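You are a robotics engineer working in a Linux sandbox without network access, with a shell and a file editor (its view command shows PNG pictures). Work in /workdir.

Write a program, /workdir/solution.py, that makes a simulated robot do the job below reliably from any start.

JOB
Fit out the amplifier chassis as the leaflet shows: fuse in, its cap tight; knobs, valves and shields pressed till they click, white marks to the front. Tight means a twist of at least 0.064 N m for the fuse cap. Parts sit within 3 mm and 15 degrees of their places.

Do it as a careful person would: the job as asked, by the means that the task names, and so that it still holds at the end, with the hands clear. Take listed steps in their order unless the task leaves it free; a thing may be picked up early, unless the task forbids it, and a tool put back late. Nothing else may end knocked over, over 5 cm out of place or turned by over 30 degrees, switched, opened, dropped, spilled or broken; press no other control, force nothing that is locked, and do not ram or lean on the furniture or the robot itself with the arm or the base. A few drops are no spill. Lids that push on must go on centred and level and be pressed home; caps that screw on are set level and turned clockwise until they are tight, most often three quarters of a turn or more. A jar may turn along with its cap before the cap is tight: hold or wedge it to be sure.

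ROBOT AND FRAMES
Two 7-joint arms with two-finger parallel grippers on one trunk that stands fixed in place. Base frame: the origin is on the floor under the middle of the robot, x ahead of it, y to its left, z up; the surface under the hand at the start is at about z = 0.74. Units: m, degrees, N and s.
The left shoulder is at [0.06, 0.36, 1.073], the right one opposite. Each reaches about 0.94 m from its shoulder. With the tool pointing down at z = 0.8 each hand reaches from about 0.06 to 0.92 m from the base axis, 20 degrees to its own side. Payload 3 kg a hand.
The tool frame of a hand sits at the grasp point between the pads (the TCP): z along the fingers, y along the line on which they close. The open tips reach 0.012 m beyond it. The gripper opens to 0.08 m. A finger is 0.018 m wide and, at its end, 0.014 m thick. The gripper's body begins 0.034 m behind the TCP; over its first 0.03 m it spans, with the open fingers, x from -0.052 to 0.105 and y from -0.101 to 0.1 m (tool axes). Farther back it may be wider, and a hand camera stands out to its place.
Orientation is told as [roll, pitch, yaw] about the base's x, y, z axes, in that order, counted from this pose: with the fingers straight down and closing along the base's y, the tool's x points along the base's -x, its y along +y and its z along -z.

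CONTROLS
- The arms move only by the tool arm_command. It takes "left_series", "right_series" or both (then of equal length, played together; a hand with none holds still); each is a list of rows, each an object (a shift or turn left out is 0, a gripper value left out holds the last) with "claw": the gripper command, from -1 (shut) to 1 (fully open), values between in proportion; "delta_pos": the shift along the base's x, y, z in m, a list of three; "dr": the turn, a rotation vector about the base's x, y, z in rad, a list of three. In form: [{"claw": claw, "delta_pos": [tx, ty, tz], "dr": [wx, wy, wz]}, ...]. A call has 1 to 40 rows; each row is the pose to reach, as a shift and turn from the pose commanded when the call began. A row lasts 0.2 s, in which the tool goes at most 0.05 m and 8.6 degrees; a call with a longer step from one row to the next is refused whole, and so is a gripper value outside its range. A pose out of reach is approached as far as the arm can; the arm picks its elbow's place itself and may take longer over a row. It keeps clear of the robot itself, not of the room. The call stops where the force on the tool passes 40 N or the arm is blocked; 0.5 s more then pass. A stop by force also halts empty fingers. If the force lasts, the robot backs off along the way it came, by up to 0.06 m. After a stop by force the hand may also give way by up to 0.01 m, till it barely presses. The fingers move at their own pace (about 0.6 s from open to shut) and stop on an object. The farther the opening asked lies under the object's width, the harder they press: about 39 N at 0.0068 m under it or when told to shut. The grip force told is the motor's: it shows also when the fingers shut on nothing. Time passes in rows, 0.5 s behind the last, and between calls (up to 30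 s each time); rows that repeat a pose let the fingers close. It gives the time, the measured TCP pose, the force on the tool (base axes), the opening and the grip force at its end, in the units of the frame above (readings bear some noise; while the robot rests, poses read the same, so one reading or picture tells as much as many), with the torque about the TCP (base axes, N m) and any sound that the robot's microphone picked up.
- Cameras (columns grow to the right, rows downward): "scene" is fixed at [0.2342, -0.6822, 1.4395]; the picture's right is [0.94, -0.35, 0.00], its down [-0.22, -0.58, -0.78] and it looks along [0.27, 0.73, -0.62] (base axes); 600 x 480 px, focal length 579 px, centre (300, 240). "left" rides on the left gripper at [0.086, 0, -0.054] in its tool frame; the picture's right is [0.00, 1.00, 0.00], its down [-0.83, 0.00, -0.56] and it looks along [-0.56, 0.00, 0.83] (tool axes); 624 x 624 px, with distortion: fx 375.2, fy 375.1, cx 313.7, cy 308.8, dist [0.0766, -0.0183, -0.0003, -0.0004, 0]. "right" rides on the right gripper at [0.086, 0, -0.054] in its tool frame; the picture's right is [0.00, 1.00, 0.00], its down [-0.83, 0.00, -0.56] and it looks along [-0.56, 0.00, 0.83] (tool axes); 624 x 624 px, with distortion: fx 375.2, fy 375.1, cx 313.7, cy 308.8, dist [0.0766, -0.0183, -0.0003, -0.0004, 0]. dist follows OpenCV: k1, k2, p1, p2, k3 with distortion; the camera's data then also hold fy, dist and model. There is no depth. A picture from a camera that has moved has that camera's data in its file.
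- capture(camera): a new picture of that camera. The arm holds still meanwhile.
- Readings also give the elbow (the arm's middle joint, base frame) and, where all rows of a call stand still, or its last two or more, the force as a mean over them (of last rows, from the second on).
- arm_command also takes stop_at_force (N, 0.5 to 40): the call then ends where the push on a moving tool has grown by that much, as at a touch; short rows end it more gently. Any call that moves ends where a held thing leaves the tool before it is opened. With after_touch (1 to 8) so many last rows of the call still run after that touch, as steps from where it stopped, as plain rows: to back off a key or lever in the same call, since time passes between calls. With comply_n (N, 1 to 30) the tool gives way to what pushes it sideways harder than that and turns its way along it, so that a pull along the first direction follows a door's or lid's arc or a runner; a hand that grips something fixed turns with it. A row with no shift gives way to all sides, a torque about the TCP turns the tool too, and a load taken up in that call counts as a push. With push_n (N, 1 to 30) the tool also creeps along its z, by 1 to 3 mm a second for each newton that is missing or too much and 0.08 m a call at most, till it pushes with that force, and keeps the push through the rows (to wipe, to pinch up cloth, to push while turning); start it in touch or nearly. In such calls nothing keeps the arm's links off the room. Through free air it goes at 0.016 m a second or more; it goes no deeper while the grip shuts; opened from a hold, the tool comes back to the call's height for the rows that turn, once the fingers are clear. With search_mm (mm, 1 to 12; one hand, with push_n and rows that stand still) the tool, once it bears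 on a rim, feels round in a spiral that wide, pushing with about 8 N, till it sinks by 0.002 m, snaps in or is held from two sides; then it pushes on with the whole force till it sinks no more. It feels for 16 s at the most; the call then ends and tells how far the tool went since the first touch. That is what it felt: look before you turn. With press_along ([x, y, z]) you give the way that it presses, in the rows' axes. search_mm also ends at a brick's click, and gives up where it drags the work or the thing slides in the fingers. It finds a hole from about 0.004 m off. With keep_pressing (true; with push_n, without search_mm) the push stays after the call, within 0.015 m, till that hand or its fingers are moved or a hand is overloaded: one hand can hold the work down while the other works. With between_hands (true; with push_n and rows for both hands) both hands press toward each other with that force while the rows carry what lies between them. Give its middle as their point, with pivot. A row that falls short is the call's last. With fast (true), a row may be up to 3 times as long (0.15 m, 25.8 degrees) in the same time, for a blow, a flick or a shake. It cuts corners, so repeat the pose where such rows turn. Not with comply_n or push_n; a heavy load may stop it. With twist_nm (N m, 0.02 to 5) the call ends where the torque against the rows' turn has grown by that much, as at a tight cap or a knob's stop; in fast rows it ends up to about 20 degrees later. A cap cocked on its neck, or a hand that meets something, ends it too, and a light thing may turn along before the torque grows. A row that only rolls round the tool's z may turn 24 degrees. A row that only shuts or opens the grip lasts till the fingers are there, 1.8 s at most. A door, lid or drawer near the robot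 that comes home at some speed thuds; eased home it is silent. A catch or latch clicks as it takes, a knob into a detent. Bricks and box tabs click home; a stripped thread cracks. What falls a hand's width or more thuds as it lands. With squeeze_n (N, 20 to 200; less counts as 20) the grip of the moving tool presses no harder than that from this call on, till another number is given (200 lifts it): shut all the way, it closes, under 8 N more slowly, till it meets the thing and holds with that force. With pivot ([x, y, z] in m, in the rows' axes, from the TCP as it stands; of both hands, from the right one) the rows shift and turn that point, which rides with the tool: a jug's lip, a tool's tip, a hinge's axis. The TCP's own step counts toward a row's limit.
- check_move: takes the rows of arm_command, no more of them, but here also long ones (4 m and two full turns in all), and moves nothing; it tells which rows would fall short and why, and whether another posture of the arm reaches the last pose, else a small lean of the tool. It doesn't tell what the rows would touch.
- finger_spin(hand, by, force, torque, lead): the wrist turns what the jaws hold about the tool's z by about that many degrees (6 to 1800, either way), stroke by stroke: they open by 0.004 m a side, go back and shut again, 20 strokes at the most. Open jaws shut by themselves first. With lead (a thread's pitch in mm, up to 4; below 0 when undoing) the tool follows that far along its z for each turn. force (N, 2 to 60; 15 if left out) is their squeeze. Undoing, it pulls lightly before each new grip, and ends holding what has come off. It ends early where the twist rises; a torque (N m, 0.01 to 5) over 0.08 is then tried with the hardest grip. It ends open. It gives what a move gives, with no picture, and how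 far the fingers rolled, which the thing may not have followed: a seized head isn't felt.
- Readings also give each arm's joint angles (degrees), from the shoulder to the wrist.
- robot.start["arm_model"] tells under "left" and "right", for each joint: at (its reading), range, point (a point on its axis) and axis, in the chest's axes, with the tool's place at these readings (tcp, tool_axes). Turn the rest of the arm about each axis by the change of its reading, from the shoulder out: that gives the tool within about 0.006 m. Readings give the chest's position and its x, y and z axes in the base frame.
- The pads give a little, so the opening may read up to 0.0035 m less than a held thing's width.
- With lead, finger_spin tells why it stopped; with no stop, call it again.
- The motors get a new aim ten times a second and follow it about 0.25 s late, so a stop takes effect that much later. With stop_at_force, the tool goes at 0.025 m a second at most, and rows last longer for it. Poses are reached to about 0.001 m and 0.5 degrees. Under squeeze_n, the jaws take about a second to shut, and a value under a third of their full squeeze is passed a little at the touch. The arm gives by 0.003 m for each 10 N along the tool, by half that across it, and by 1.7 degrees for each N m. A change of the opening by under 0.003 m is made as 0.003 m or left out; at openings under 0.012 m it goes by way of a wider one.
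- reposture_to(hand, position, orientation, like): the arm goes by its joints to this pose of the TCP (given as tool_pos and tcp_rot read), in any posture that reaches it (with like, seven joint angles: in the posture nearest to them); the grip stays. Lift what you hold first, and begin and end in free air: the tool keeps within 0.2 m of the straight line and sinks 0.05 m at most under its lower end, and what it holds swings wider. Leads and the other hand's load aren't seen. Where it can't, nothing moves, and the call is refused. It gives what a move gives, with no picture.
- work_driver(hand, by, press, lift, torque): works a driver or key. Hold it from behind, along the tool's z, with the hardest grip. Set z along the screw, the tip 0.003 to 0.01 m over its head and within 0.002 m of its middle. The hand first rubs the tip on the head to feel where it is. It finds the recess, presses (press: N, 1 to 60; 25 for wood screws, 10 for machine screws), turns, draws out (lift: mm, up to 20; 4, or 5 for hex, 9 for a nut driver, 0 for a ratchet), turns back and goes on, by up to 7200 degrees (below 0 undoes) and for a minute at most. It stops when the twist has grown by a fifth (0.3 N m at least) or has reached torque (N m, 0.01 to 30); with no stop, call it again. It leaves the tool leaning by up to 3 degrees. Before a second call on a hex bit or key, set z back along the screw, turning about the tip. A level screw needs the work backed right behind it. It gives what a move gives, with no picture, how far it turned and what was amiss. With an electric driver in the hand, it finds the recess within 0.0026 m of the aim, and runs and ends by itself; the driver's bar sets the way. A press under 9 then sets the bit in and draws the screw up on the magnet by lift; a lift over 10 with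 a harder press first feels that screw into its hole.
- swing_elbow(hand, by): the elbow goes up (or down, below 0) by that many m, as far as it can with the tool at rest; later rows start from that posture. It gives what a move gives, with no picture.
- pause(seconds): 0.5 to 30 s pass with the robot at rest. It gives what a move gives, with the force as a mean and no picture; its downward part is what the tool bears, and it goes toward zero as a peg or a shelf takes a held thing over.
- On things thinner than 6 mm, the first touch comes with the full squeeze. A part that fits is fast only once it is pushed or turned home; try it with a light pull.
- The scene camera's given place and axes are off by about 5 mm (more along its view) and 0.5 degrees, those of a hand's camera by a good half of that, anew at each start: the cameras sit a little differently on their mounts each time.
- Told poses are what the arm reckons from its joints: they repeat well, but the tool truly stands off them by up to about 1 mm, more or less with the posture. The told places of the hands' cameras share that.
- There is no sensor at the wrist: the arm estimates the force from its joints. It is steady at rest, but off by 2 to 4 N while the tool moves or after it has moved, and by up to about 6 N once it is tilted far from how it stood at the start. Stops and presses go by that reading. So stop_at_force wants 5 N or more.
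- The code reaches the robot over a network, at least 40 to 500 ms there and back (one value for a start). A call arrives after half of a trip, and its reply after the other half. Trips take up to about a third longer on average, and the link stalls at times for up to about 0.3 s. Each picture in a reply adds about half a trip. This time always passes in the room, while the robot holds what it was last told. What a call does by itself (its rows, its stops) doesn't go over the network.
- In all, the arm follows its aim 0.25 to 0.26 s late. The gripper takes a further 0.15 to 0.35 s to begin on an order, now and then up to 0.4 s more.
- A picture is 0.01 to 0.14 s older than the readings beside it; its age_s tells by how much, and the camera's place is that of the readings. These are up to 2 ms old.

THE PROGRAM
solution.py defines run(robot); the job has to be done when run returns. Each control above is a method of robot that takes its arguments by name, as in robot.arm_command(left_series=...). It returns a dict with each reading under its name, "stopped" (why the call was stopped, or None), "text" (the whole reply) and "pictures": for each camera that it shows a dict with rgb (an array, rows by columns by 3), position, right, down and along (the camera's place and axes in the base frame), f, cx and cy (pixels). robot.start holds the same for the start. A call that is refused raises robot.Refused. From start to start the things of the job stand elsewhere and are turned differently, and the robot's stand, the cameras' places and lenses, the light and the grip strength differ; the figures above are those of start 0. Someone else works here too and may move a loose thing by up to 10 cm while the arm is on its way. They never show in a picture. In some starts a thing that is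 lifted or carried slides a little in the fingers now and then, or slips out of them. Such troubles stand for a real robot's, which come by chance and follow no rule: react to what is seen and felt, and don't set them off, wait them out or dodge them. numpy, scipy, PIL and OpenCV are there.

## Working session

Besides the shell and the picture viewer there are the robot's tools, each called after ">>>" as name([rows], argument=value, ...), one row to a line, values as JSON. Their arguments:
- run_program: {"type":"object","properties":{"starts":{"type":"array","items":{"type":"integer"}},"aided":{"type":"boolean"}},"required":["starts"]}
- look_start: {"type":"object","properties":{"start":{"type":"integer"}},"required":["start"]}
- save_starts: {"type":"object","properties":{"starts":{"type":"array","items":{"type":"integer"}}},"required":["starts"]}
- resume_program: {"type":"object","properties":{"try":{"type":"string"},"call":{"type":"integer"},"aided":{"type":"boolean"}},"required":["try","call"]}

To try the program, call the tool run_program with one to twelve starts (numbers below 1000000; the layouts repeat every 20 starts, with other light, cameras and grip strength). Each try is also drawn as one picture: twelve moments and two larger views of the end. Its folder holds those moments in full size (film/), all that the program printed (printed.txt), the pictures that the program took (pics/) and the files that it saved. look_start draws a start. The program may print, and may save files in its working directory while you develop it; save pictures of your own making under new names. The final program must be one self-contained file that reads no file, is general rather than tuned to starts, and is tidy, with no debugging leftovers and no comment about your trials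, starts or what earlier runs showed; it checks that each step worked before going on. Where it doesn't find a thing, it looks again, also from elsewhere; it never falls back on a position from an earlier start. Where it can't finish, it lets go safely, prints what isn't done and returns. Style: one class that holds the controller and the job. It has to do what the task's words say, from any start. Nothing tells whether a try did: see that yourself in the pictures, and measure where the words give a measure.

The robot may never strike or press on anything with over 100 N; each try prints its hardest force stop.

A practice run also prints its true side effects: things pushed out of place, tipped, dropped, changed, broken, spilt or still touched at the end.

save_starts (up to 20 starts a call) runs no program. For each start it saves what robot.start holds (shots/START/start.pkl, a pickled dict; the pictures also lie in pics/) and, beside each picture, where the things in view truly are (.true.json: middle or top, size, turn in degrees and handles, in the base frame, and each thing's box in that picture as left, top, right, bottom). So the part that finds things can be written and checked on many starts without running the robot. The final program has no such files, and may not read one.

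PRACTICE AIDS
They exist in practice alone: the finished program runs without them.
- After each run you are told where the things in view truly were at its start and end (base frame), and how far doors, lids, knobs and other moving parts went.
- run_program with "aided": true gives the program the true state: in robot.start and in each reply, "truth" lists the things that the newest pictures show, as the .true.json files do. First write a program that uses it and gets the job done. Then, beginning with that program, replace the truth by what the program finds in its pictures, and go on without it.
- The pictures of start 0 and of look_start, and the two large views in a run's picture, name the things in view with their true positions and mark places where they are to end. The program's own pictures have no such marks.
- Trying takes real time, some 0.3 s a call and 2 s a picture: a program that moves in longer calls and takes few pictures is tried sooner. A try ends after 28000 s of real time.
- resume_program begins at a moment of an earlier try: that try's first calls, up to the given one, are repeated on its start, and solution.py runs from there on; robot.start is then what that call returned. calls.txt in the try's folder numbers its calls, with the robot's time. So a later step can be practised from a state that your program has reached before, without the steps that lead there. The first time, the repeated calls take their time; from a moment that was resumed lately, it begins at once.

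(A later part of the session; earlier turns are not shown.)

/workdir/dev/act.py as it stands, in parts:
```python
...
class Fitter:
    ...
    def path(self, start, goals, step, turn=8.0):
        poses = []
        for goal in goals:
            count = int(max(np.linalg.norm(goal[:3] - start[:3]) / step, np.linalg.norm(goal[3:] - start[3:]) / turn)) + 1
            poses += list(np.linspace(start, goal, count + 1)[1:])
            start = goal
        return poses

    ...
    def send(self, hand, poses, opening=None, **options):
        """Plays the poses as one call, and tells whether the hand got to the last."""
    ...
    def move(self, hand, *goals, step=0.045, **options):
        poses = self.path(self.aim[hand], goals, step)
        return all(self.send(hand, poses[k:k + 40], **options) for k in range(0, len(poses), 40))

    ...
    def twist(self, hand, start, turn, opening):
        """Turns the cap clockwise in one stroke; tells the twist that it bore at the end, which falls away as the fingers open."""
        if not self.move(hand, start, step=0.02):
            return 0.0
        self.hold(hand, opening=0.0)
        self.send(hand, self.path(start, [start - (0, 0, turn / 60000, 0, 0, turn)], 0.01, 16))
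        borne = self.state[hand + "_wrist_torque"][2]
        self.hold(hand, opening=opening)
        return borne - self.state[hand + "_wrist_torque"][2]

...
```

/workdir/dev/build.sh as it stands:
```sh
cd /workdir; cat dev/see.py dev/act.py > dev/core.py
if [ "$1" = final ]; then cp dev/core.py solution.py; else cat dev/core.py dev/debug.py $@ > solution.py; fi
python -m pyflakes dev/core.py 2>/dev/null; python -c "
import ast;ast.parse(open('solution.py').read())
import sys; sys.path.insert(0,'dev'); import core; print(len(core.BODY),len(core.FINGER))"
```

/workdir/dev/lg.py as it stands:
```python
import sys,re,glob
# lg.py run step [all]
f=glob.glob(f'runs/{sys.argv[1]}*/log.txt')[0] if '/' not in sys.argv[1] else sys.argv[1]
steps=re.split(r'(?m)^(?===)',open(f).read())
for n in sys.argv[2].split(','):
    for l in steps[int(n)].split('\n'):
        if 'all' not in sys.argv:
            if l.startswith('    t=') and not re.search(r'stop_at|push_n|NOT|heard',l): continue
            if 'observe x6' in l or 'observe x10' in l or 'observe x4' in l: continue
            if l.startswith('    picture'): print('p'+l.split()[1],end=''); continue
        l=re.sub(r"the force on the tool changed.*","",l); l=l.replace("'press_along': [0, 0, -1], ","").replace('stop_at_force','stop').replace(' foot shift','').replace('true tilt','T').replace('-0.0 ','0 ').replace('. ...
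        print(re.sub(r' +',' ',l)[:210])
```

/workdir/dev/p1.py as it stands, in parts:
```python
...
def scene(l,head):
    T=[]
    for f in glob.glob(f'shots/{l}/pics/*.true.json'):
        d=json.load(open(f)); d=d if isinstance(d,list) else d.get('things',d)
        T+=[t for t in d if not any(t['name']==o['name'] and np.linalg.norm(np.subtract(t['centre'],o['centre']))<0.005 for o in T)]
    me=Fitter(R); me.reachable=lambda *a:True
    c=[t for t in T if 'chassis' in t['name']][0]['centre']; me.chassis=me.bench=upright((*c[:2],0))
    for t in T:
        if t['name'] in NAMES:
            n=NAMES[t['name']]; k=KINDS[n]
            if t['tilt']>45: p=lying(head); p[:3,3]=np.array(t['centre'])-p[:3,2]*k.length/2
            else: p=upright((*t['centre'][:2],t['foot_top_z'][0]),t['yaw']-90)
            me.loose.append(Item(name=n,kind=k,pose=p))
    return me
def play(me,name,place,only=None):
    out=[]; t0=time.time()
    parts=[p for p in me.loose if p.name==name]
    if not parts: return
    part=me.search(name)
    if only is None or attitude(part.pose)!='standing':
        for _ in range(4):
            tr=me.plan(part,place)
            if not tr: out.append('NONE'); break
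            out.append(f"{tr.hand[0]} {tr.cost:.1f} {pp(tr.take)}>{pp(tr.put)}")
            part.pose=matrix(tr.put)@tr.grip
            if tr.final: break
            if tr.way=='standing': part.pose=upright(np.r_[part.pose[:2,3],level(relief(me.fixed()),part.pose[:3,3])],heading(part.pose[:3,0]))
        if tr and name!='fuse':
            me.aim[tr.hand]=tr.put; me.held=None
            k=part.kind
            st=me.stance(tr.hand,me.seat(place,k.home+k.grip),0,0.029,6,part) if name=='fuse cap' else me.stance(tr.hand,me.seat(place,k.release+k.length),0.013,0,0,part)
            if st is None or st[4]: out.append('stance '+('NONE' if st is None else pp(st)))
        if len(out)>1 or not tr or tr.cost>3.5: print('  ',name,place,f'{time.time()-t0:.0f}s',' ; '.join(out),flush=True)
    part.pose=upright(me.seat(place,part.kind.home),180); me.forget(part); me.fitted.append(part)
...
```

```bash
cd /workdir; python - <<'EOF'
s=open('dev/act.py').read()
s=s.replace("self.send(hand, self.path(start, [start - (0, 0, turn / 60000, 0, 0, turn)], 0.01, 16))","self.move(hand, start - (0, 0, turn / 60000, 0, 0, turn))")
open('dev/act.py','w').write(s)
s=open('dev/p1.py').read()
s=s.replace("me.reachable=lambda *a:True","me.reachable=lambda *a:True; me.unwind=lambda h:False")
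s=s.replace("or tr.cost>3.5:","or tr.cost>3.5 or name=='rectifier':")
open('dev/p1.py','w').write(s)
EOF
sh dev/build.sh; (timeout 500 python dev/p1.py 10 9 2 0 > /tmp/a.txt & timeout 500 python dev/p1.py 10 4 15 11 > /tmp/b.txt; wait); cat /tmp/a.txt /tmp/b.txt | cut -c1-220
```

```text
1125 168
layout 9 [ 0.74 -0.03] 10.0 15
   black knob (-0.055, 0.11) 0s l 5.5 [585 -109 766|0 -210]>[685 80 822|0 17]
   fuse (-0.006, -0.075) 1s r 5.5 [615 -335 780|0 30]>[734 -105 836|0 0]
   small valve (-0.006, 0.0) 0s l 1.4 [610 195 797|0 0]>[734 -30 849|0 0] ; stance [732 -30 870|-10 0]
   small valve (-0.006, 0.055) 0s l 1.1 [670 195 797|0 0]>[734 25 849|0 30] ; stance [732 25 870|-10 0]
   small valve (-0.006, 0.11) 0s l 1.6 [730 195 797|0 0]>[734 80 849|0 -15] ; stance [733 80 870|-5 -10]
   shield (-0.006, 0.0) 1s l 2.4 [670 270 803|0 0]>[734 -30 856|0 0] ; stance [732 -30 876|-10 0]
   shield (-0.006, 0.055) 1s l 2.1 [730 270 803|0 0]>[734 25 856|0 -30] ; stance [732 26 876|-10 -30]
   shield (-0.006, 0.11) 4s l 8.4 [615 277 767|40 10]>[577 -30 803|-50 0] ; l 1.7 [580 -30 803|0 0]>[734 80 856|0 -30] ; stance [733 80 876|-5 -20]
   rectifier (0.048, -0.052) 0s r 2.6 [615 -258 822|0 30]>[788 -82 875|0 65] ; stance [786 -83 900|-10 20]
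   power valve (0.048, 0.058) 0s r 2.8 [685 -258 838|-10 0]>[788 28 891|-10 0] ; stance [786 28 916|-10 0]
   power valve (0.048, 0.003) 0s r 2.6 [755 -258 838|-5 60]>[788 -27 891|-5 40] ; stance [786 -28 916|-10 20]
layout 2 [ 0.69 -0.08] 10.0 15
   black knob (-0.055, 0.11) 2s l 6.2 [548 -2 767|-25 40]>[525 5 767|-25 0] ; l 3.4 [525 5 766|0 -150]>[635 30 822|0 22]
   black knob (-0.055, 0.055) 0s r 3.8 [550 -160 766|0 20]>[635 -25 822|0 -15]
   fuse (-0.006, -0.075) 1s r 5.2 [565 -385 780|0 30]>[684 -155 836|0 0]
   fuse cap (-0.006, -0.075) 0s r 3.7 [565 -208 770|-20 -20]>[684 -155 837|-20 0]
   small valve (-0.006, 0.055) 0s l 0.8 [620 145 797|0 0]>[684 -25 849|0 30] ; stance [683 -25 870|-5 0]
   shield (-0.006, 0.0) 2s l 2.1 [620 220 803|0 0]>[684 -80 856|0 0] ; stance [682 -80 876|-10 0]
   shield (-0.006, 0.055) 1s l 1.8 [680 220 803|0 0]>[684 -25 856|0 -30] ; stance [683 -24 876|-5 -30]
   shield (-0.006, 0.11) 5s l 8.2 [582 206 767|45 10]>[527 -80 803|-45 0] ; l 1.2 [530 -80 803|0 0]>[684 30 856|0 -30]
   rectifier (0.048, -0.052) 0s r 1.3 [565 -308 822|0 30]>[738 -132 875|0 65]
   power valve (0.048, 0.058) 0s r 1.0 [635 -308 838|0 0]>[738 -22 891|0 0] ; stance [736 -22 916|-10 0]
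   power valve (0.048, 0.003) 0s r 1.0 [705 -308 838|0 -30]>[738 -77 891|0 -50] ; stance [737 -77 916|-5 0]
layout 0 [0.59 0.07] 10.0 15
   fuse (-0.006, -0.075) 1s r 5.2 [465 -235 780|0 30]>[584 -5 836|0 0]
   fuse cap (-0.006, -0.075) 4s r 1.2 [536 -304 764|0 10]>[414 83 773|0 140] ; r 9.2 [414 83 767|-45 -40]>[597 -223 770|45 -20] ; r 3.5 [590 -220 770|-5 130]>[584 -5 837|-5 0]
   shield (-0.006, 0.11) 5s l 8.2 [465 390 767|45 10]>[427 70 803|-45 0] ; l 1.2 [430 70 803|0 0]>[584 180 856|0 -30]
   rectifier (0.048, -0.052) 0s r 1.2 [465 -158 822|0 30]>[638 18 875|0 65]
   power valve (0.048, 0.003) 0s r 0.9 [605 -158 838|0 -30]>[638 73 891|0 -50] ; stance [637 73 916|-5 0]
layout 4 [ 0.64 -0.08] 10.0 15
   fuse (-0.006, -0.075) 0s r 5.2 [515 -385 780|0 30]>[634 -155 836|0 0]
   shield (-0.006, 0.0) 3s l 1.3 [510 220 803|0 0]>[634 -80 856|0 0] ; stance [633 -80 876|-5 0]
   rectifier (0.048, -0.052) 0s r 1.2 [515 -308 822|0 30]>[688 -132 875|0 65]
layout 15 [ 0.69 -0.03] 10.0 15
   black knob (-0.055, 0.0) 0s r 4.6 [553 -10 766|0 0]>[635 -30 822|0 127]
   red knob (-0.055, -0.055) 0s r 4.4 [564 -66 766|15 170]>[635 -85 822|15 -34]
   fuse (-0.006, -0.075) 0s r 5.2 [565 -335 780|0 30]>[684 -105 836|0 0]
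   small valve (-0.006, 0.0) 0s l 0.6 [560 195 797|0 0]>[684 -30 849|0 0] ; stance [683 -30 870|-5 0]
   shield (-0.006, 0.0) 2s l 1.6 [560 270 803|0 0]>[684 -30 856|0 0] ; stance [683 -30 876|-5 0]
   rectifier (0.048, -0.052) 0s r 1.7 [565 -258 822|0 30]>[738 -82 875|0 65] ; stance [737 -82 900|-5 20]
   power valve (0.048, 0.058) 0s r 1.5 [635 -258 838|0 0]>[738 28 891|0 0] ; stance [736 28 916|-10 0]
   power valve (0.048, 0.003) 0s r 1.5 [705 -258 838|0 -30]>[738 -27 891|0 -50] ; stance [736 -27 916|-10 0]
layout 11 [0.69 0.07] 10.0 15
   black knob (-0.055, 0.11) 2s l 4.4 [546 0 766|-15 30]>[525 -5 766|-15 0] ; l 2.5 [525 -5 766|-5 30]>[635 180 822|-5 -59]
   fuse (-0.006, -0.075) 1s r 5.5 [565 -235 780|0 30]>[684 -5 836|0 0]
   fuse cap (-0.006, -0.075) 4s r 1.2 [579 -298 764|0 10]>[514 83 773|0 140] ; r 9.1 [514 83 767|-45 -40]>[634 -227 770|45 -60] ; r 4.1 [630 -220 770|-20 70]>[684 -5 837|-20 0]
   shield (-0.006, 0.11) 4s l 8.2 [569 393 767|45 10]>[527 70 803|-45 0] ; l 1.2 [530 70 803|0 0]>[684 180 856|0 -30]
   rectifier (0.048, -0.052) 0s r 2.5 [565 -158 822|0 30]>[738 18 875|0 65] ; stance [736 17 900|-10 30]
   power valve (0.048, 0.003) 0s r 2.6 [705 -158 838|-5 60]>[738 73 891|-5 40] ; stance [736 72 916|-10 30]
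```

>>> run_program(starts=[189,182,191,195,183,187], aided=true)

```text
start 189: the program ran to its end; ended at 707 s after 391 calls; force stops 0; side effects: none; picture: runs/028_start189/film.png
truly, at the start (base frame, m): long fuse middle [0.615, -0.335, 0.765], turned -90.0 degrees; black pointer knob middle [0.6, 0.06, 0.757], turned -90.0 degrees; black pointer knob middle [0.585, -0.109, 0.757], turned 43.0 degrees; black pointer knob middle [0.6, 0.003, 0.757], turned -120.0 degrees; red pointer knob middle [0.585, -0.063, 0.757], turned -26.0 degrees; small valve middle [0.61, 0.195, 0.779], turned -90.0 degrees; valve shield middle [0.592, 0.273, 0.764], turned 37.0 degrees; small valve middle [0.67, 0.195, 0.779], turned -120.0 degrees; valve shield middle [0.67, 0.27, 0.779], turned -90.0 degrees; small valve middle [0.73, 0.195, 0.779], turned -75.0 degrees; valve shield middle [0.73, 0.27, 0.779], turned -90.0 degrees; power valve middle [0.755, -0.258, 0.8], turned -70.0 degrees; power valve middle [0.685, -0.258, 0.8], turned -90.0 degrees; rectifier valve middle [0.615, -0.258, 0.792], turned -125.0 degrees; fuse cap middle [0.592, -0.37, 0.761], turned 80.0 degrees; amplifier chassis middle [0.74, -0.03, 0.806], turned -90.0 degrees
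truly, at the end (base frame, m): black pointer knob middle [0.685, 0.025, 0.813], turned -90.0 degrees; black pointer knob middle [0.686, 0.08, 0.813], turned -89.0 degrees; black pointer knob middle [0.685, -0.03, 0.813], turned -90.0 degrees; red pointer knob middle [0.685, -0.085, 0.813], turned -89.0 degrees; small valve middle [0.734, -0.03, 0.83], turned -90.0 degrees; valve shield middle [0.735, 0.08, 0.832], turned 134.0 degrees; small valve middle [0.734, 0.025, 0.83], turned -90.0 degrees; valve shield middle [0.734, -0.03, 0.832], turned -90.0 degrees; small valve middle [0.735, 0.08, 0.83], turned -91.0 degrees; valve shield middle [0.734, 0.025, 0.832], turned -121.0 degrees; power valve middle [0.788, -0.027, 0.853], turned -92.0 degrees; power valve middle [0.788, 0.028, 0.853], turned -91.0 degrees; rectifier valve middle [0.788, -0.082, 0.845], turned -88.0 degrees; fuse cap middle [0.734, -0.105, 0.825], turned 39.0 degrees
t=40 stock 15+0; twist 0.43; twist 0.39; t=608 shield (-0.006, 0.11) ok after 2 plans
bls bl bl re fus fus sm sm sm shs sh sh re po po | fitted 15 sim 707s real 818s

start 182: the program ran to its end; ended at 958 s after 535 calls; force stops 0; side effects: none; picture: runs/028_start182/film.png
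truly, at the start (base frame, m): long fuse middle [0.565, -0.385, 0.765], turned -90.0 degrees; black pointer knob middle [0.548, -0.002, 0.757], turned 138.0 degrees; black pointer knob middle [0.55, -0.16, 0.757], turned -55.0 degrees; black pointer knob middle [0.55, -0.047, 0.757], turned -120.0 degrees; red pointer knob middle [0.55, -0.104, 0.757], turned -80.0 degrees; small valve middle [0.56, 0.145, 0.779], turned -90.0 degrees; valve shield middle [0.559, 0.202, 0.764], turned 69.0 degrees; small valve middle [0.62, 0.145, 0.779], turned -120.0 degrees; valve shield middle [0.62, 0.22, 0.779], turned -90.0 degrees; small valve middle [0.68, 0.145, 0.779], turned -75.0 degrees; valve shield middle [0.68, 0.22, 0.779], turned -90.0 degrees; power valve middle [0.705, -0.308, 0.8], turned -70.0 degrees; power valve middle [0.635, -0.308, 0.8], turned -90.0 degrees; rectifier valve middle [0.565, -0.308, 0.792], turned -125.0 degrees; fuse cap middle [0.565, -0.208, 0.761], turned 123.0 degrees; amplifier chassis middle [0.69, -0.08, 0.806], turned -90.0 degrees
truly, at the end (base frame, m): black pointer knob middle [0.636, 0.029, 0.813], turned -90.0 degrees; black pointer knob middle [0.636, -0.026, 0.813], turned -86.0 degrees; black pointer knob middle [0.636, -0.081, 0.813], turned -90.0 degrees; red pointer knob middle [0.636, -0.136, 0.813], turned -90.0 degrees; small valve middle [0.685, -0.081, 0.83], turned -83.0 degrees; valve shield middle [0.685, 0.029, 0.832], turned -168.0 degrees; small valve middle [0.685, -0.026, 0.83], turned -92.0 degrees; valve shield middle [0.685, -0.081, 0.832], turned -90.0 degrees; small valve middle [0.685, 0.029, 0.83], turned -92.0 degrees; valve shield middle [0.685, -0.026, 0.832], turned -120.0 degrees; power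 valve middle [0.739, -0.078, 0.853], turned -91.0 degrees; power valve middle [0.739, -0.023, 0.853], turned -90.0 degrees; rectifier valve middle [0.739, -0.133, 0.845], turned -79.0 degrees; fuse cap middle [0.684, -0.156, 0.825], turned 144.0 degrees; address label middle [0.663, 0.59, 0.815], turned -90.0 degrees
t=40 stock 15+0; t=123 black knob (-0.055, 0.11) ok after 2 plans; t=136 slid black knob [-0.  0.  0.] lean 0 spin -7; twist 0.11; twist 0.22; twist 0.34; twist 0.18; twist 0.25; t=752 shield (-0.006, 0.11) ok after 3 plans; t=770 slid rectifier [ 0.  0. -0.] lean -0 spin 12; t=863 stock 1+14; t=937 slid power valve [ 0.3 -0.   0. ] lean 0 spin 5; t=954 power valve (0.048, 0.003) ok after 4 plans
bl bl bl res fu fu sms sm sm shs shs sh re po po! U po | fitted 15 sim 957s real 1020s

start 191: the program ran to its end; ended at 691 s after 441 calls; force stops 0; side effects: none; picture: runs/028_start191/film.png
truly, at the start (base frame, m): long fuse middle [0.565, -0.235, 0.765], turned -90.0 degrees; black pointer knob middle [0.55, 0.16, 0.757], turned -90.0 degrees; black pointer knob middle [0.546, 0.0, 0.757], turned 29.0 degrees; black pointer knob middle [0.55, 0.103, 0.757], turned -120.0 degrees; red pointer knob middle [0.55, 0.046, 0.757], turned -80.0 degrees; small valve middle [0.56, 0.295, 0.779], turned -90.0 degrees; valve shield middle [0.546, 0.389, 0.764], turned 27.0 degrees; small valve middle [0.62, 0.295, 0.779], turned -120.0 degrees; valve shield middle [0.62, 0.37, 0.779], turned -90.0 degrees; small valve middle [0.68, 0.295, 0.779], turned -75.0 degrees; valve shield middle [0.68, 0.37, 0.779], turned -90.0 degrees; power valve middle [0.705, -0.158, 0.8], turned -70.0 degrees; power valve middle [0.635, -0.158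, 0.8], turned -90.0 degrees; rectifier valve middle [0.565, -0.158, 0.792], turned -125.0 degrees; fuse cap middle [0.57, -0.3, 0.75], turned -1.0 degrees; amplifier chassis middle [0.69, 0.07, 0.806], turned -90.0 degrees
truly, at the end (base frame, m): black pointer knob middle [0.635, 0.125, 0.813], turned -90.0 degrees; black pointer knob middle [0.635, 0.18, 0.813], turned -89.0 degrees; black pointer knob middle [0.635, 0.07, 0.813], turned -89.0 degrees; red pointer knob middle [0.635, 0.015, 0.813], turned -90.0 degrees; small valve middle [0.684, 0.07, 0.83], turned -89.0 degrees; valve shield middle [0.684, 0.18, 0.832], turned -105.0 degrees; small valve middle [0.684, 0.125, 0.83], turned -91.0 degrees; valve shield middle [0.684, 0.07, 0.832], turned -90.0 degrees; small valve middle [0.684, 0.18, 0.83], turned -90.0 degrees; valve shield middle [0.684, 0.125, 0.832], turned -122.0 degrees; power valve middle [0.738, 0.073, 0.853], turned -87.0 degrees; power valve middle [0.738, 0.128, 0.853], turned -90.0 degrees; rectifier valve middle [0.738, 0.018, 0.845], turned -93.0 degrees; fuse cap middle [0.684, -0.005, 0.825], turned 162.0 degrees
t=36 stock 15+0; t=108 black knob (-0.055, 0.11) ok after 2 plans; t=221 slid fuse cap [-2.  -0.   0.8] lean 5 spin 0; twist 0.30; twist 0.15; t=366 fuse cap (-0.006, -0.075) ok after 2 plans; t=586 shield (-0.006, 0.11) ok after 3 plans; t=621 rectifier (0.048, -0.052) ok after 2 plans
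bls bl bl re fu fus sm sm sm shs shs U sh re po po | fitted 15 sim 691s real 782s

start 195: the program ran to its end; ended at 689 s after 380 calls; force stops 0; side effects: none; picture: runs/028_start195/film.png
truly, at the start (base frame, m): long fuse middle [0.565, -0.335, 0.765], turned -90.0 degrees; black pointer knob middle [0.55, 0.06, 0.757], turned -90.0 degrees; black pointer knob middle [0.55, -0.11, 0.757], turned -55.0 degrees; black pointer knob middle [0.553, -0.01, 0.757], turned 143.0 degrees; red pointer knob middle [0.564, -0.066, 0.757], turned 114.0 degrees; small valve middle [0.56, 0.195, 0.779], turned -90.0 degrees; valve shield middle [0.56, 0.27, 0.779], turned -90.0 degrees; small valve middle [0.62, 0.195, 0.779], turned -120.0 degrees; valve shield middle [0.62, 0.27, 0.779], turned -90.0 degrees; small valve middle [0.68, 0.195, 0.779], turned -75.0 degrees; valve shield middle [0.68, 0.27, 0.779], turned -90.0 degrees; power valve middle [0.705, -0.258, 0.8], turned -70.0 degrees; power valve middle [0.635, -0.258, 0.8], turned -90.0 degrees; rectifier valve middle [0.565, -0.258, 0.792], turned -125.0 degrees; fuse cap middle [0.681, -0.379, 0.761], turned 7.0 degrees; amplifier chassis middle [0.69, -0.03, 0.806], turned -90.0 degrees
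truly, at the end (base frame, m): black pointer knob middle [0.635, 0.08, 0.813], turned -87.0 degrees; black pointer knob middle [0.635, 0.025, 0.813], turned -90.0 degrees; black pointer knob middle [0.635, -0.03, 0.813], turned -89.0 degrees; red pointer knob middle [0.635, -0.085, 0.813], turned -90.0 degrees; valve shield middle [0.684, -0.03, 0.832], turned -75.0 degrees; small valve middle [0.684, 0.025, 0.83], turned -92.0 degrees; valve shield middle [0.684, 0.025, 0.832], turned -121.0 degrees; small valve middle [0.684, 0.08, 0.83], turned -93.0 degrees; valve shield middle [0.684, 0.08, 0.832], turned -60.0 degrees; power valve middle [0.738, -0.027, 0.853], turned -91.0 degrees; power valve middle [0.738, 0.028, 0.853], turned -89.0 degrees; rectifier valve middle [0.738, -0.082, 0.845], turned -92.0 degrees; fuse cap middle [0.684, -0.105, 0.825], turned -4.0 degrees; address label middle [0.663, 0.64, 0.815], turned -90.0 degrees
t=39 stock 15+0; t=78 slid black knob [0.3 0.  0. ] lean -0 spin 24; twist 0.34; twist 0.28
bl bl bls res fu fus sm sm sm shs shs shs re po po | fitted 15 sim 689s real 810s

start 183: the program ran to its end; ended at 1104 s after 542 calls; force stops 1, the hardest at 40 N; side effects: none; picture: runs/028_start183/film.png
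truly, at the start (base frame, m): black pointer knob middle [0.45, 0.21, 0.757], turned -90.0 degrees; black pointer knob middle [0.45, 0.04, 0.757], turned -55.0 degrees; black pointer knob middle [0.44, 0.136, 0.757], turned -156.0 degrees; red pointer knob middle [0.45, 0.096, 0.757], turned -80.0 degrees; small valve middle [0.46, 0.345, 0.779], turned -90.0 degrees; valve shield middle [0.46, 0.42, 0.779], turned -90.0 degrees; small valve middle [0.52, 0.345, 0.779], turned -120.0 degrees; valve shield middle [0.52, 0.42, 0.779], turned -90.0 degrees; small valve middle [0.58, 0.345, 0.779], turned -75.0 degrees; valve shield middle [0.58, 0.42, 0.779], turned -90.0 degrees; power valve middle [0.605, -0.108, 0.8], turned -70.0 degrees; power valve middle [0.535, -0.108, 0.8], turned -90.0 degrees; rectifier valve middle [0.465, -0.108, 0.792], turned -125.0 degrees; fuse cap middle [0.485, -0.256, 0.75], turned 180.0 degrees; amplifier chassis middle [0.59, 0.12, 0.806], turned -90.0 degrees; brown parts board middle [0.55, 0.12, 0.752], turned -90.0 degrees
truly, at the end (base frame, m): black pointer knob middle [0.535, 0.175, 0.813], turned -91.0 degrees; black pointer knob middle [0.535, 0.23, 0.813], turned -91.0 degrees; black pointer knob middle [0.535, 0.12, 0.813], turned -95.0 degrees; red pointer knob middle [0.535, 0.065, 0.813], turned -90.0 degrees; small valve middle [0.584, 0.12, 0.83], turned -92.0 degrees; valve shield middle [0.584, 0.12, 0.832], turned -90.0 degrees; small valve middle [0.584, 0.175, 0.83], turned -92.0 degrees; valve shield middle [0.584, 0.175, 0.832], turned -120.0 degrees; small valve middle [0.584, 0.23, 0.83], turned -92.0 degrees; valve shield middle [0.584, 0.23, 0.832], turned -60.0 degrees; power valve middle [0.638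, 0.123, 0.853], turned -88.0 degrees; power valve middle [0.638, 0.178, 0.853], turned -90.0 degrees; rectifier valve middle [0.638, 0.068, 0.845], turned -80.0 degrees; fuse cap middle [0.584, 0.045, 0.825], turned -111.0 degrees
t=46 stock 15+0; t=122 black knob (-0.055, 0.11) ok after 2 plans; t=174 stock 13+2; twist 0.07; t=758 fuse cap (-0.006, -0.075) FAILED after 6 plans
bls bl bls re fu U U U fu sm sm sm sh sh sh re po U po | fitted 15 sim 1103s real 1147s

start 187: the program ran to its end; ended at 738 s after 451 calls; force stops 0; side effects: none; picture: runs/028_start187/film.png
truly, at the start (base frame, m): long fuse middle [0.515, -0.335, 0.765], turned -90.0 degrees; black pointer knob middle [0.5, 0.06, 0.757], turned -90.0 degrees; black pointer knob middle [0.5, -0.11, 0.757], turned -55.0 degrees; black pointer knob middle [0.5, 0.003, 0.757], turned -120.0 degrees; red pointer knob middle [0.5, -0.054, 0.757], turned -80.0 degrees; small valve middle [0.51, 0.195, 0.779], turned -90.0 degrees; valve shield middle [0.51, 0.27, 0.779], turned -90.0 degrees; small valve middle [0.57, 0.195, 0.779], turned -120.0 degrees; valve shield middle [0.57, 0.27, 0.779], turned -90.0 degrees; small valve middle [0.63, 0.195, 0.779], turned -75.0 degrees; valve shield middle [0.63, 0.27, 0.779], turned -90.0 degrees; power valve middle [0.655, -0.258, 0.8], turned -70.0 degrees; power valve middle [0.585, -0.258, 0.8], turned -90.0 degrees; rectifier valve middle [0.515, -0.258, 0.792], turned -125.0 degrees; fuse cap middle [0.494, -0.41, 0.75], turned -13.0 degrees; amplifier chassis middle [0.64, -0.03, 0.806], turned -90.0 degrees
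truly, at the end (base frame, m): black pointer knob middle [0.585, 0.08, 0.813], turned -90.0 degrees; black pointer knob middle [0.585, -0.03, 0.813], turned -90.0 degrees; black pointer knob middle [0.585, 0.025, 0.813], turned -90.0 degrees; red pointer knob middle [0.585, -0.085, 0.813], turned -90.0 degrees; small valve middle [0.634, -0.03, 0.83], turned -84.0 degrees; valve shield middle [0.634, -0.03, 0.832], turned -90.0 degrees; small valve middle [0.634, 0.025, 0.83], turned -90.0 degrees; valve shield middle [0.634, 0.025, 0.832], turned -120.0 degrees; small valve middle [0.634, 0.08, 0.83], turned -91.0 degrees; valve shield middle [0.634, 0.08, 0.832], turned -119.0 degrees; power valve middle [0.688, -0.027, 0.853], turned -89.0 degrees; fuse cap middle [0.634, -0.105, 0.825], turned 68.0 degrees; address label middle [0.613, 0.64, 0.815], turned -90.0 degrees; label feeder middle [0.656, 0.64, 0.777], turned -90.0 degrees
t=35 stock 15+0; twist 0.06; twist 0.14; twist 0.12; t=440 fuse cap (-0.006, -0.075) ok after 5 plans; t=681 rectifier (0.048, -0.052) ok after 2 plans
bl bl bls re fu U U fu sms sm sm shs shs shs re po po | fitted 15 sim 738s real 844s
```

```bash
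cd /workdir; python dev/lg.py 028_start183 6 > /tmp/l.txt; grep -v "twist" /tmp/l.txt | cut -c1-205 | head -70; grep "twist" /tmp/l.txt | tr '\n' ' ' | sed 's/ twist//g'; for s in 189 182 191 195 187; do echo; grep "twist" runs/028_start$s/log.txt | tr '\n' ' ' | sed 's/   twist//g'; done
```

```text
== fuse cap (-0.006, -0.075)
 plan 3.9s fuse cap rel [-106. -375.7 750. ] tilt 95.7 mark 87 | err [-0.8 -0.9 -0. ] T 90 mark 90 left cost 2.6 lying final False [484.6 -247.7 755.6 | 0 -5 -92.5] -> [409 120 766 | 0 0.7 0.0]
p44 observe x1 q 1.03 fuse cap rel [-105.3 -375.2 749.9] tilt 93.7 mark 89 | err [-0.1 -0.4 -0.1] T 90 mark 90
p45 observe x1 q 0.79 fuse cap rel [-105.3 -375.8 749.9] tilt 88.9 mark 91 | err [-0.1 -1. -0.1] T 90 mark 90
 observe x2 q 0.91 fuse cap rel [-105.2 -375.3 749.8] tilt 93.9 mark 88 | err [-0. -0.5 -0.2] T 90 mark 90
 t=296.7 l n5 [484.6 -246.8 756.5 | 0 -5 -91.7] err [-0.1 0.2 -1 | -0.1 0.2 0.1] F [0.5, -1.3, 3.3] Tz 0.09 w 0.0342 {'stop': 10} 
p46 took lens -0.04 lean 88 fuse cap rel [-105.5 -376.1 749.6] tilt 92.6 mark 88 | err [ 0.7 -1.3 -0.4] T 90 mark 88
p47 track q 1.14 [-0.16 -0. -0. ] lean 88.0->88 spin 0 fuse cap rel [-171.5 0.3 778.8] tilt 87.1 mark 180 | err [ 1.1 -1.8 -0.2] T 95 mark -165
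 t=308.8 l n8 [409 120 764 | 0 0.7 0.0] err [0.1 0.4 2.3 | -0.1 0.1 -0.3] F [0.0, -1.1, 2.3] Tz 0 w 0.0187 {'stop': 5} ["stopped in row 8 (left hand): 
 plan 4.7s fuse cap rel [-170.9 0.4 759.6] tilt 87.2 mark 180 | err [ 1.7 -1.7 0.6] T 90 mark -180 right cost 8 standing final False [410.5 119.4 767.4 | 0 -45 -0.3] -> [594.6 -174.9 770.4 | 0 42.2 -40.0]
p48 observe x1 q 1.14 fuse cap rel [-172.1 1.9 759.1] tilt 88.8 mark -1 | err [ 0.5 -0.2 0.1] T 90 mark -180
p49 observe x1 q 1.04 fuse cap rel [-171.8 2.2 759.7] tilt 89.1 mark -0 | err [0.8 0.1 0.7] T 90 mark -180
 observe x2 q 1.11 fuse cap rel [-173. 2. 759.8] tilt 89.3 mark -0 | err [-0.3 -0.1 0.8] T 90 mark -180
 unwound True right [-63.5, -55.6, 123.9, 127.3, -17.8, 4.9, 97.9] [-22.4, -33.5, 0.1, 146.6, -0.1, 66.9, -22.5] [400.1 -499.8 1100.1 | -0.1 0.1 0.1]
 plan 8.4s fuse cap rel [-173. 2. 759.8] tilt 89.3 mark -0 | err [-0.3 -0.1 0.8] T 90 mark -180 left cost 1.2 lying final False [426.8 120.9 763.8 | 0 0 -0.3] -> [413.3 106.5 763.9 | 0 0.7 -140.0]
p50 observe x1 q 1.30 fuse cap rel [-171.4 1. 759.2] tilt 82.3 mark -0 | err [ 1.2 -1.1 0.2] T 90 mark -180
p51 observe x1 q 1.25 fuse cap rel [-171.9 1. 759.4] tilt 86.2 mark -1 | err [ 0.7 -1.1 0.4] T 90 mark -180
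 observe x2 q 1.27 fuse cap rel [-172. 1. 759.4] tilt 86.5 mark -1 | err [ 0.6 -1.1 0.4] T 90 mark -180
 t=344.8 l n5 [426.9 120.5 765.4 | 0 0 -0.7] err [0.1 -0.3 0.3 | 0.1 0.1 0.2] F [1.0, -4.0, 2.3] Tz 0.09 w 0.0338 {'stop': 10} 
p52 took lens 0.09 lean -87.9 fuse cap rel [-172.7 0.7 760.2] tilt 88.1 mark -1 | err [ 1. -0.4 0.2] T 90 mark -180
p53 track q 0.98 [ 0.01 -0. 0. ] lean -87.9->-87.9 spin 0 fuse cap rel [-169.5 -6.7 779.2] tilt 88.8 mark -140 | err [ 1.1 -0.8 0.2] T 90 mark 43
 t=357.8 l n8 [413.3 106.5 761.9 | 0 0.7 -140.0] err [-0.3 -0.4 2.5 | 0.1 0.1 0.1] F [-0.3, -0.6, 2.0] Tz 0.03 w 0.0196 {'stop': 5} ["stopped in row 8 (left hand): 
 plan 5.2s fuse cap rel [-168.7 -6.4 759.8] tilt 88.7 mark -140 | err [ 1.9 -0.5 0.8] T 90 mark 42 right cost 8.6 standing final False [414.8 106.5 767.4 | 0 -45 40.1] -> [594.6 -174.9 770.2 | 0 43.7 -40.0
p54 observe x1 q 1.18 fuse cap rel [-170.3 -5.9 759.7] tilt 91.3 mark -139 | err [ 0.3 -0. 0.7] T 90 mark 42
 t=374.8 r n2 [413.2 107 802.3 | 0 -45 40.1] err [0.8 0.7 40.1 | -0.4 0.1 0.3] F [-1.0, -1.3, -2.3] Tz 0.01 w 0.034 ['right hand out of reach, approached as far as the arm can: row 1 (row 1: joint 6 at its
 unwound True right [-91.4, -37.8, 146.6, 138.8, 0.3, -32.8, 28.1] [-22.8, -33.7, 0.4, 146.8, 0.1, 66.6, -22.4] [399.9 -500.4 1100.5 | -0.2 -0.2 -0.1]
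 plan 5.3s fuse cap rel [-170.3 -5.9 759.7] tilt 91.3 mark -139 | err [ 0.3 -0. 0.7] T 90 mark 42 right cost 9.4 standing final False [413.3 106.9 767.4 | 0 -35 40.9] -> [532.9 -176.9 769.8 | 0 56.3 -60.0]
p55 observe x1 q 1.19 fuse cap rel [-170.3 -6. 759.8] tilt 91.6 mark -139 | err [ 0.3 -0.1 0.8] T 90 mark 42
p56 observe x1 q 1.23 fuse cap rel [-171.1 -6.4 759.9] tilt 90.3 mark -139 | err [-0.4 -0.5 0.9] T 90 mark 42
 observe x2 q 1.21 fuse cap rel [-170.4 -5.9 759.7] tilt 91.1 mark -139 | err [ 0.3 -0. 0.7] T 90 mark 42
 t=394.2 r n5 [413.2 107.5 766.8 | 0 -35 41.2] err [0.3 0.4 -0.4 | -0.1 0 0.1] F [-0.8, -1.2, -1.2] Tz -0.05 w 0.034 {'stop': 10} 
p57 took lens -0.29 lean 56.7 fuse cap rel [-170.8 -5.9 760.8] tilt 91.6 mark -139 | err [-0.1 -1. 0.8] T 90 mark 42
p58 track q 1.06 [ 0.16 -0. 0.24] lean 56.7->56.7 spin 0 fuse cap rel [ -61.3 -290.8 781.8] tilt 0.6 mark 142 | err [-1. -0.1 1.8] T 2 mark -131
 t=407.3 r n8 [534.1 -177.4 766.5 | 0 56.7 -60.0] err [0.1 0.1 4.5 | 0.2 -0.2 0.3] F [-2.4, -0.9, -1.0] Tz -0.09 w 0.0196 {'stop': 5} ["stopped in row 8 (right hand): 
 unwound True right [-133.3, -46.8, 134.6, 114.2, 75.1, 94.2, 18.6] [-22.6, -33.4, 0.2, 146.6, 0.1, 66.9, -22.7] [400.1 -500.2 1099.7 | 0 0.1 0.2]
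 plan 3.5s fuse cap rel [ -60.2 -290.5 760.8] tilt 0 mark 142 | err [-0.8 -0.7 -0.2] T 0 mark -131 right cost 4.1 standing final True [530.2 -171.7 770 | 0 -20 70.0] -> [584.6 43.7 837 | 0 -20 0.0]
p59 observe x1 q 1.20 fuse cap rel [ -59.6 -290. 760.8] tilt 0 mark 142 | err [-0.3 -0.2 -0.2] T 0 mark -131
p60 observe x1 q 1.14 fuse cap rel [ -59.9 -289.8 760.8] tilt 0 mark 142 | err [-0.6 -0. -0.2] T 0 mark -131
 observe x2 q 1.18 fuse cap rel [ -59.9 -289.9 760.8] tilt 0 mark 144 | err [-0.5 -0.1 -0.2] T 0 mark -131
 t=426.8 r n5 [531.2 -171.1 769.8 | 0 -20 70.0] err [-0.2 0 0.2 | 0.1 -0.1 0.0] F [-1.4, -0.3, -2.1] Tz 0.14 w 0.0336 {'stop': 10} 
p61 took lens 0.10 lean -20.1 fuse cap rel [ -59.6 -290.2 761. ] tilt 0.4 mark 144 | err [-0.2 0.6 -0. ] T 1 mark -131
p62 track q 1.12 [ 0.24 -0. -0.09] lean -20.1->-20.1 spin 0 fuse cap rel [ -6.7 -75.4 858.5] tilt 0.5 mark 74 | err [-0.1 -0.7 0.5] T 1 mark 159
 ticks 3 shift [-0.42 0.69] yaw -0.08 
 t=438.8 r n17 [584.5 45.4 836.9 | 0 -20.1 0.0] err [0.1 -0.4 0.4 | 0 0.1 0.1] F [-0.2, -2.0, -0.1] Tz 0.21 w 0.0192 {'stop': 6} ["stopped in row 17 (right hand): 
 entered True foot 816.4
p63 ticks 3 shift [-0.16 0.21] yaw -0.12 
 seated True q 1.25 dz 0.5 fuse cap rel [ -6. -75. 828.3] tilt 0 mark 75 | err [-0.1 -0.4 0.3] T 0 mark 159

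 60: 0.00  60: 0.00  60: 0.02  5: 0.00  60: 0.03  60: -0.01  60: 0.00  5: -0.01  60: 0.11  60: 0.06  60: -0.18  5: 0.00  60: -0.10  60: 0.00  60: 0.65  5: 0.07  60: 0.41  60: 0.31  60: 0.58  5: 0.01  60: 0.30  60: 0.37  60: 0.34  5: 0.00  60: 0.36  60: 0.45  60: 0.30  5: 0.02  60: 0.12  60: 0.41  60: 0.15  5: 0.00  60: 0.40  60: 0.44  60: 0.25  5: -0.11  60: 0.63  60: 0.27  60: 0.24  5: 0.03 
 60: 0.01  60: 0.00  60: 0.02  5: -0.01  60: 0.00  60: -0.01  60: 0.00  5: -0.04  60: -0.04  60: -0.06  60: -0.03  5: -0.01  60: -0.02  60: 0.03  60: 0.30  5: 0.43  3: 0.39 
 60: -0.01  60: -0.05  60: 0.08  5: -0.12  60: 0.06  60: 0.15  60: 0.06  5: 0.11  3: 0.01  60: 0.00  60: -0.09  60: -0.29  5: 0.22  3: 0.02  60: -0.03  60: 0.07  60: -0.14  5: 0.34  3: 0.01  60: 0.01  60: 0.15  60: -0.05  5: 0.00  60: 0.19  60: -0.01  60: 0.15  5: 0.01  60: -0.03  60: 0.10  60: 0.01  5: 0.18  3: 0.25 
 60: 0.16  60: -0.08  60: 0.16  5: 0.01  60: -0.17  60: -0.02  60: -0.03  5: 0.00  60: -0.14  60: -0.01  60: 0.09  5: -0.01  60: 0.03  60: 0.05  60: 0.32  5: 0.30  3: 0.15 
 60: 0.00  60: 0.07  60: 0.00  5: 0.00  60: -0.05  60: 0.04  60: 0.00  5: 0.02  60: -0.02  60: -0.02  60: 0.00  5: 0.02  60: 0.05  60: 0.00  60: 0.20  5: 0.34  3: 0.28 
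 60: -0.05  60: 0.00  60: 0.08  5: -0.02  60: -0.05  60: -0.04  60: -0.01  5: -0.01  60: -0.05  60: 0.01  60: 0.02  5: 0.06  60: -0.05  60: 0.06  60: 0.34  5: 0.01  60: 0.57  60: 0.49  60: 0.41  5: 0.14  3: 0.12 
```

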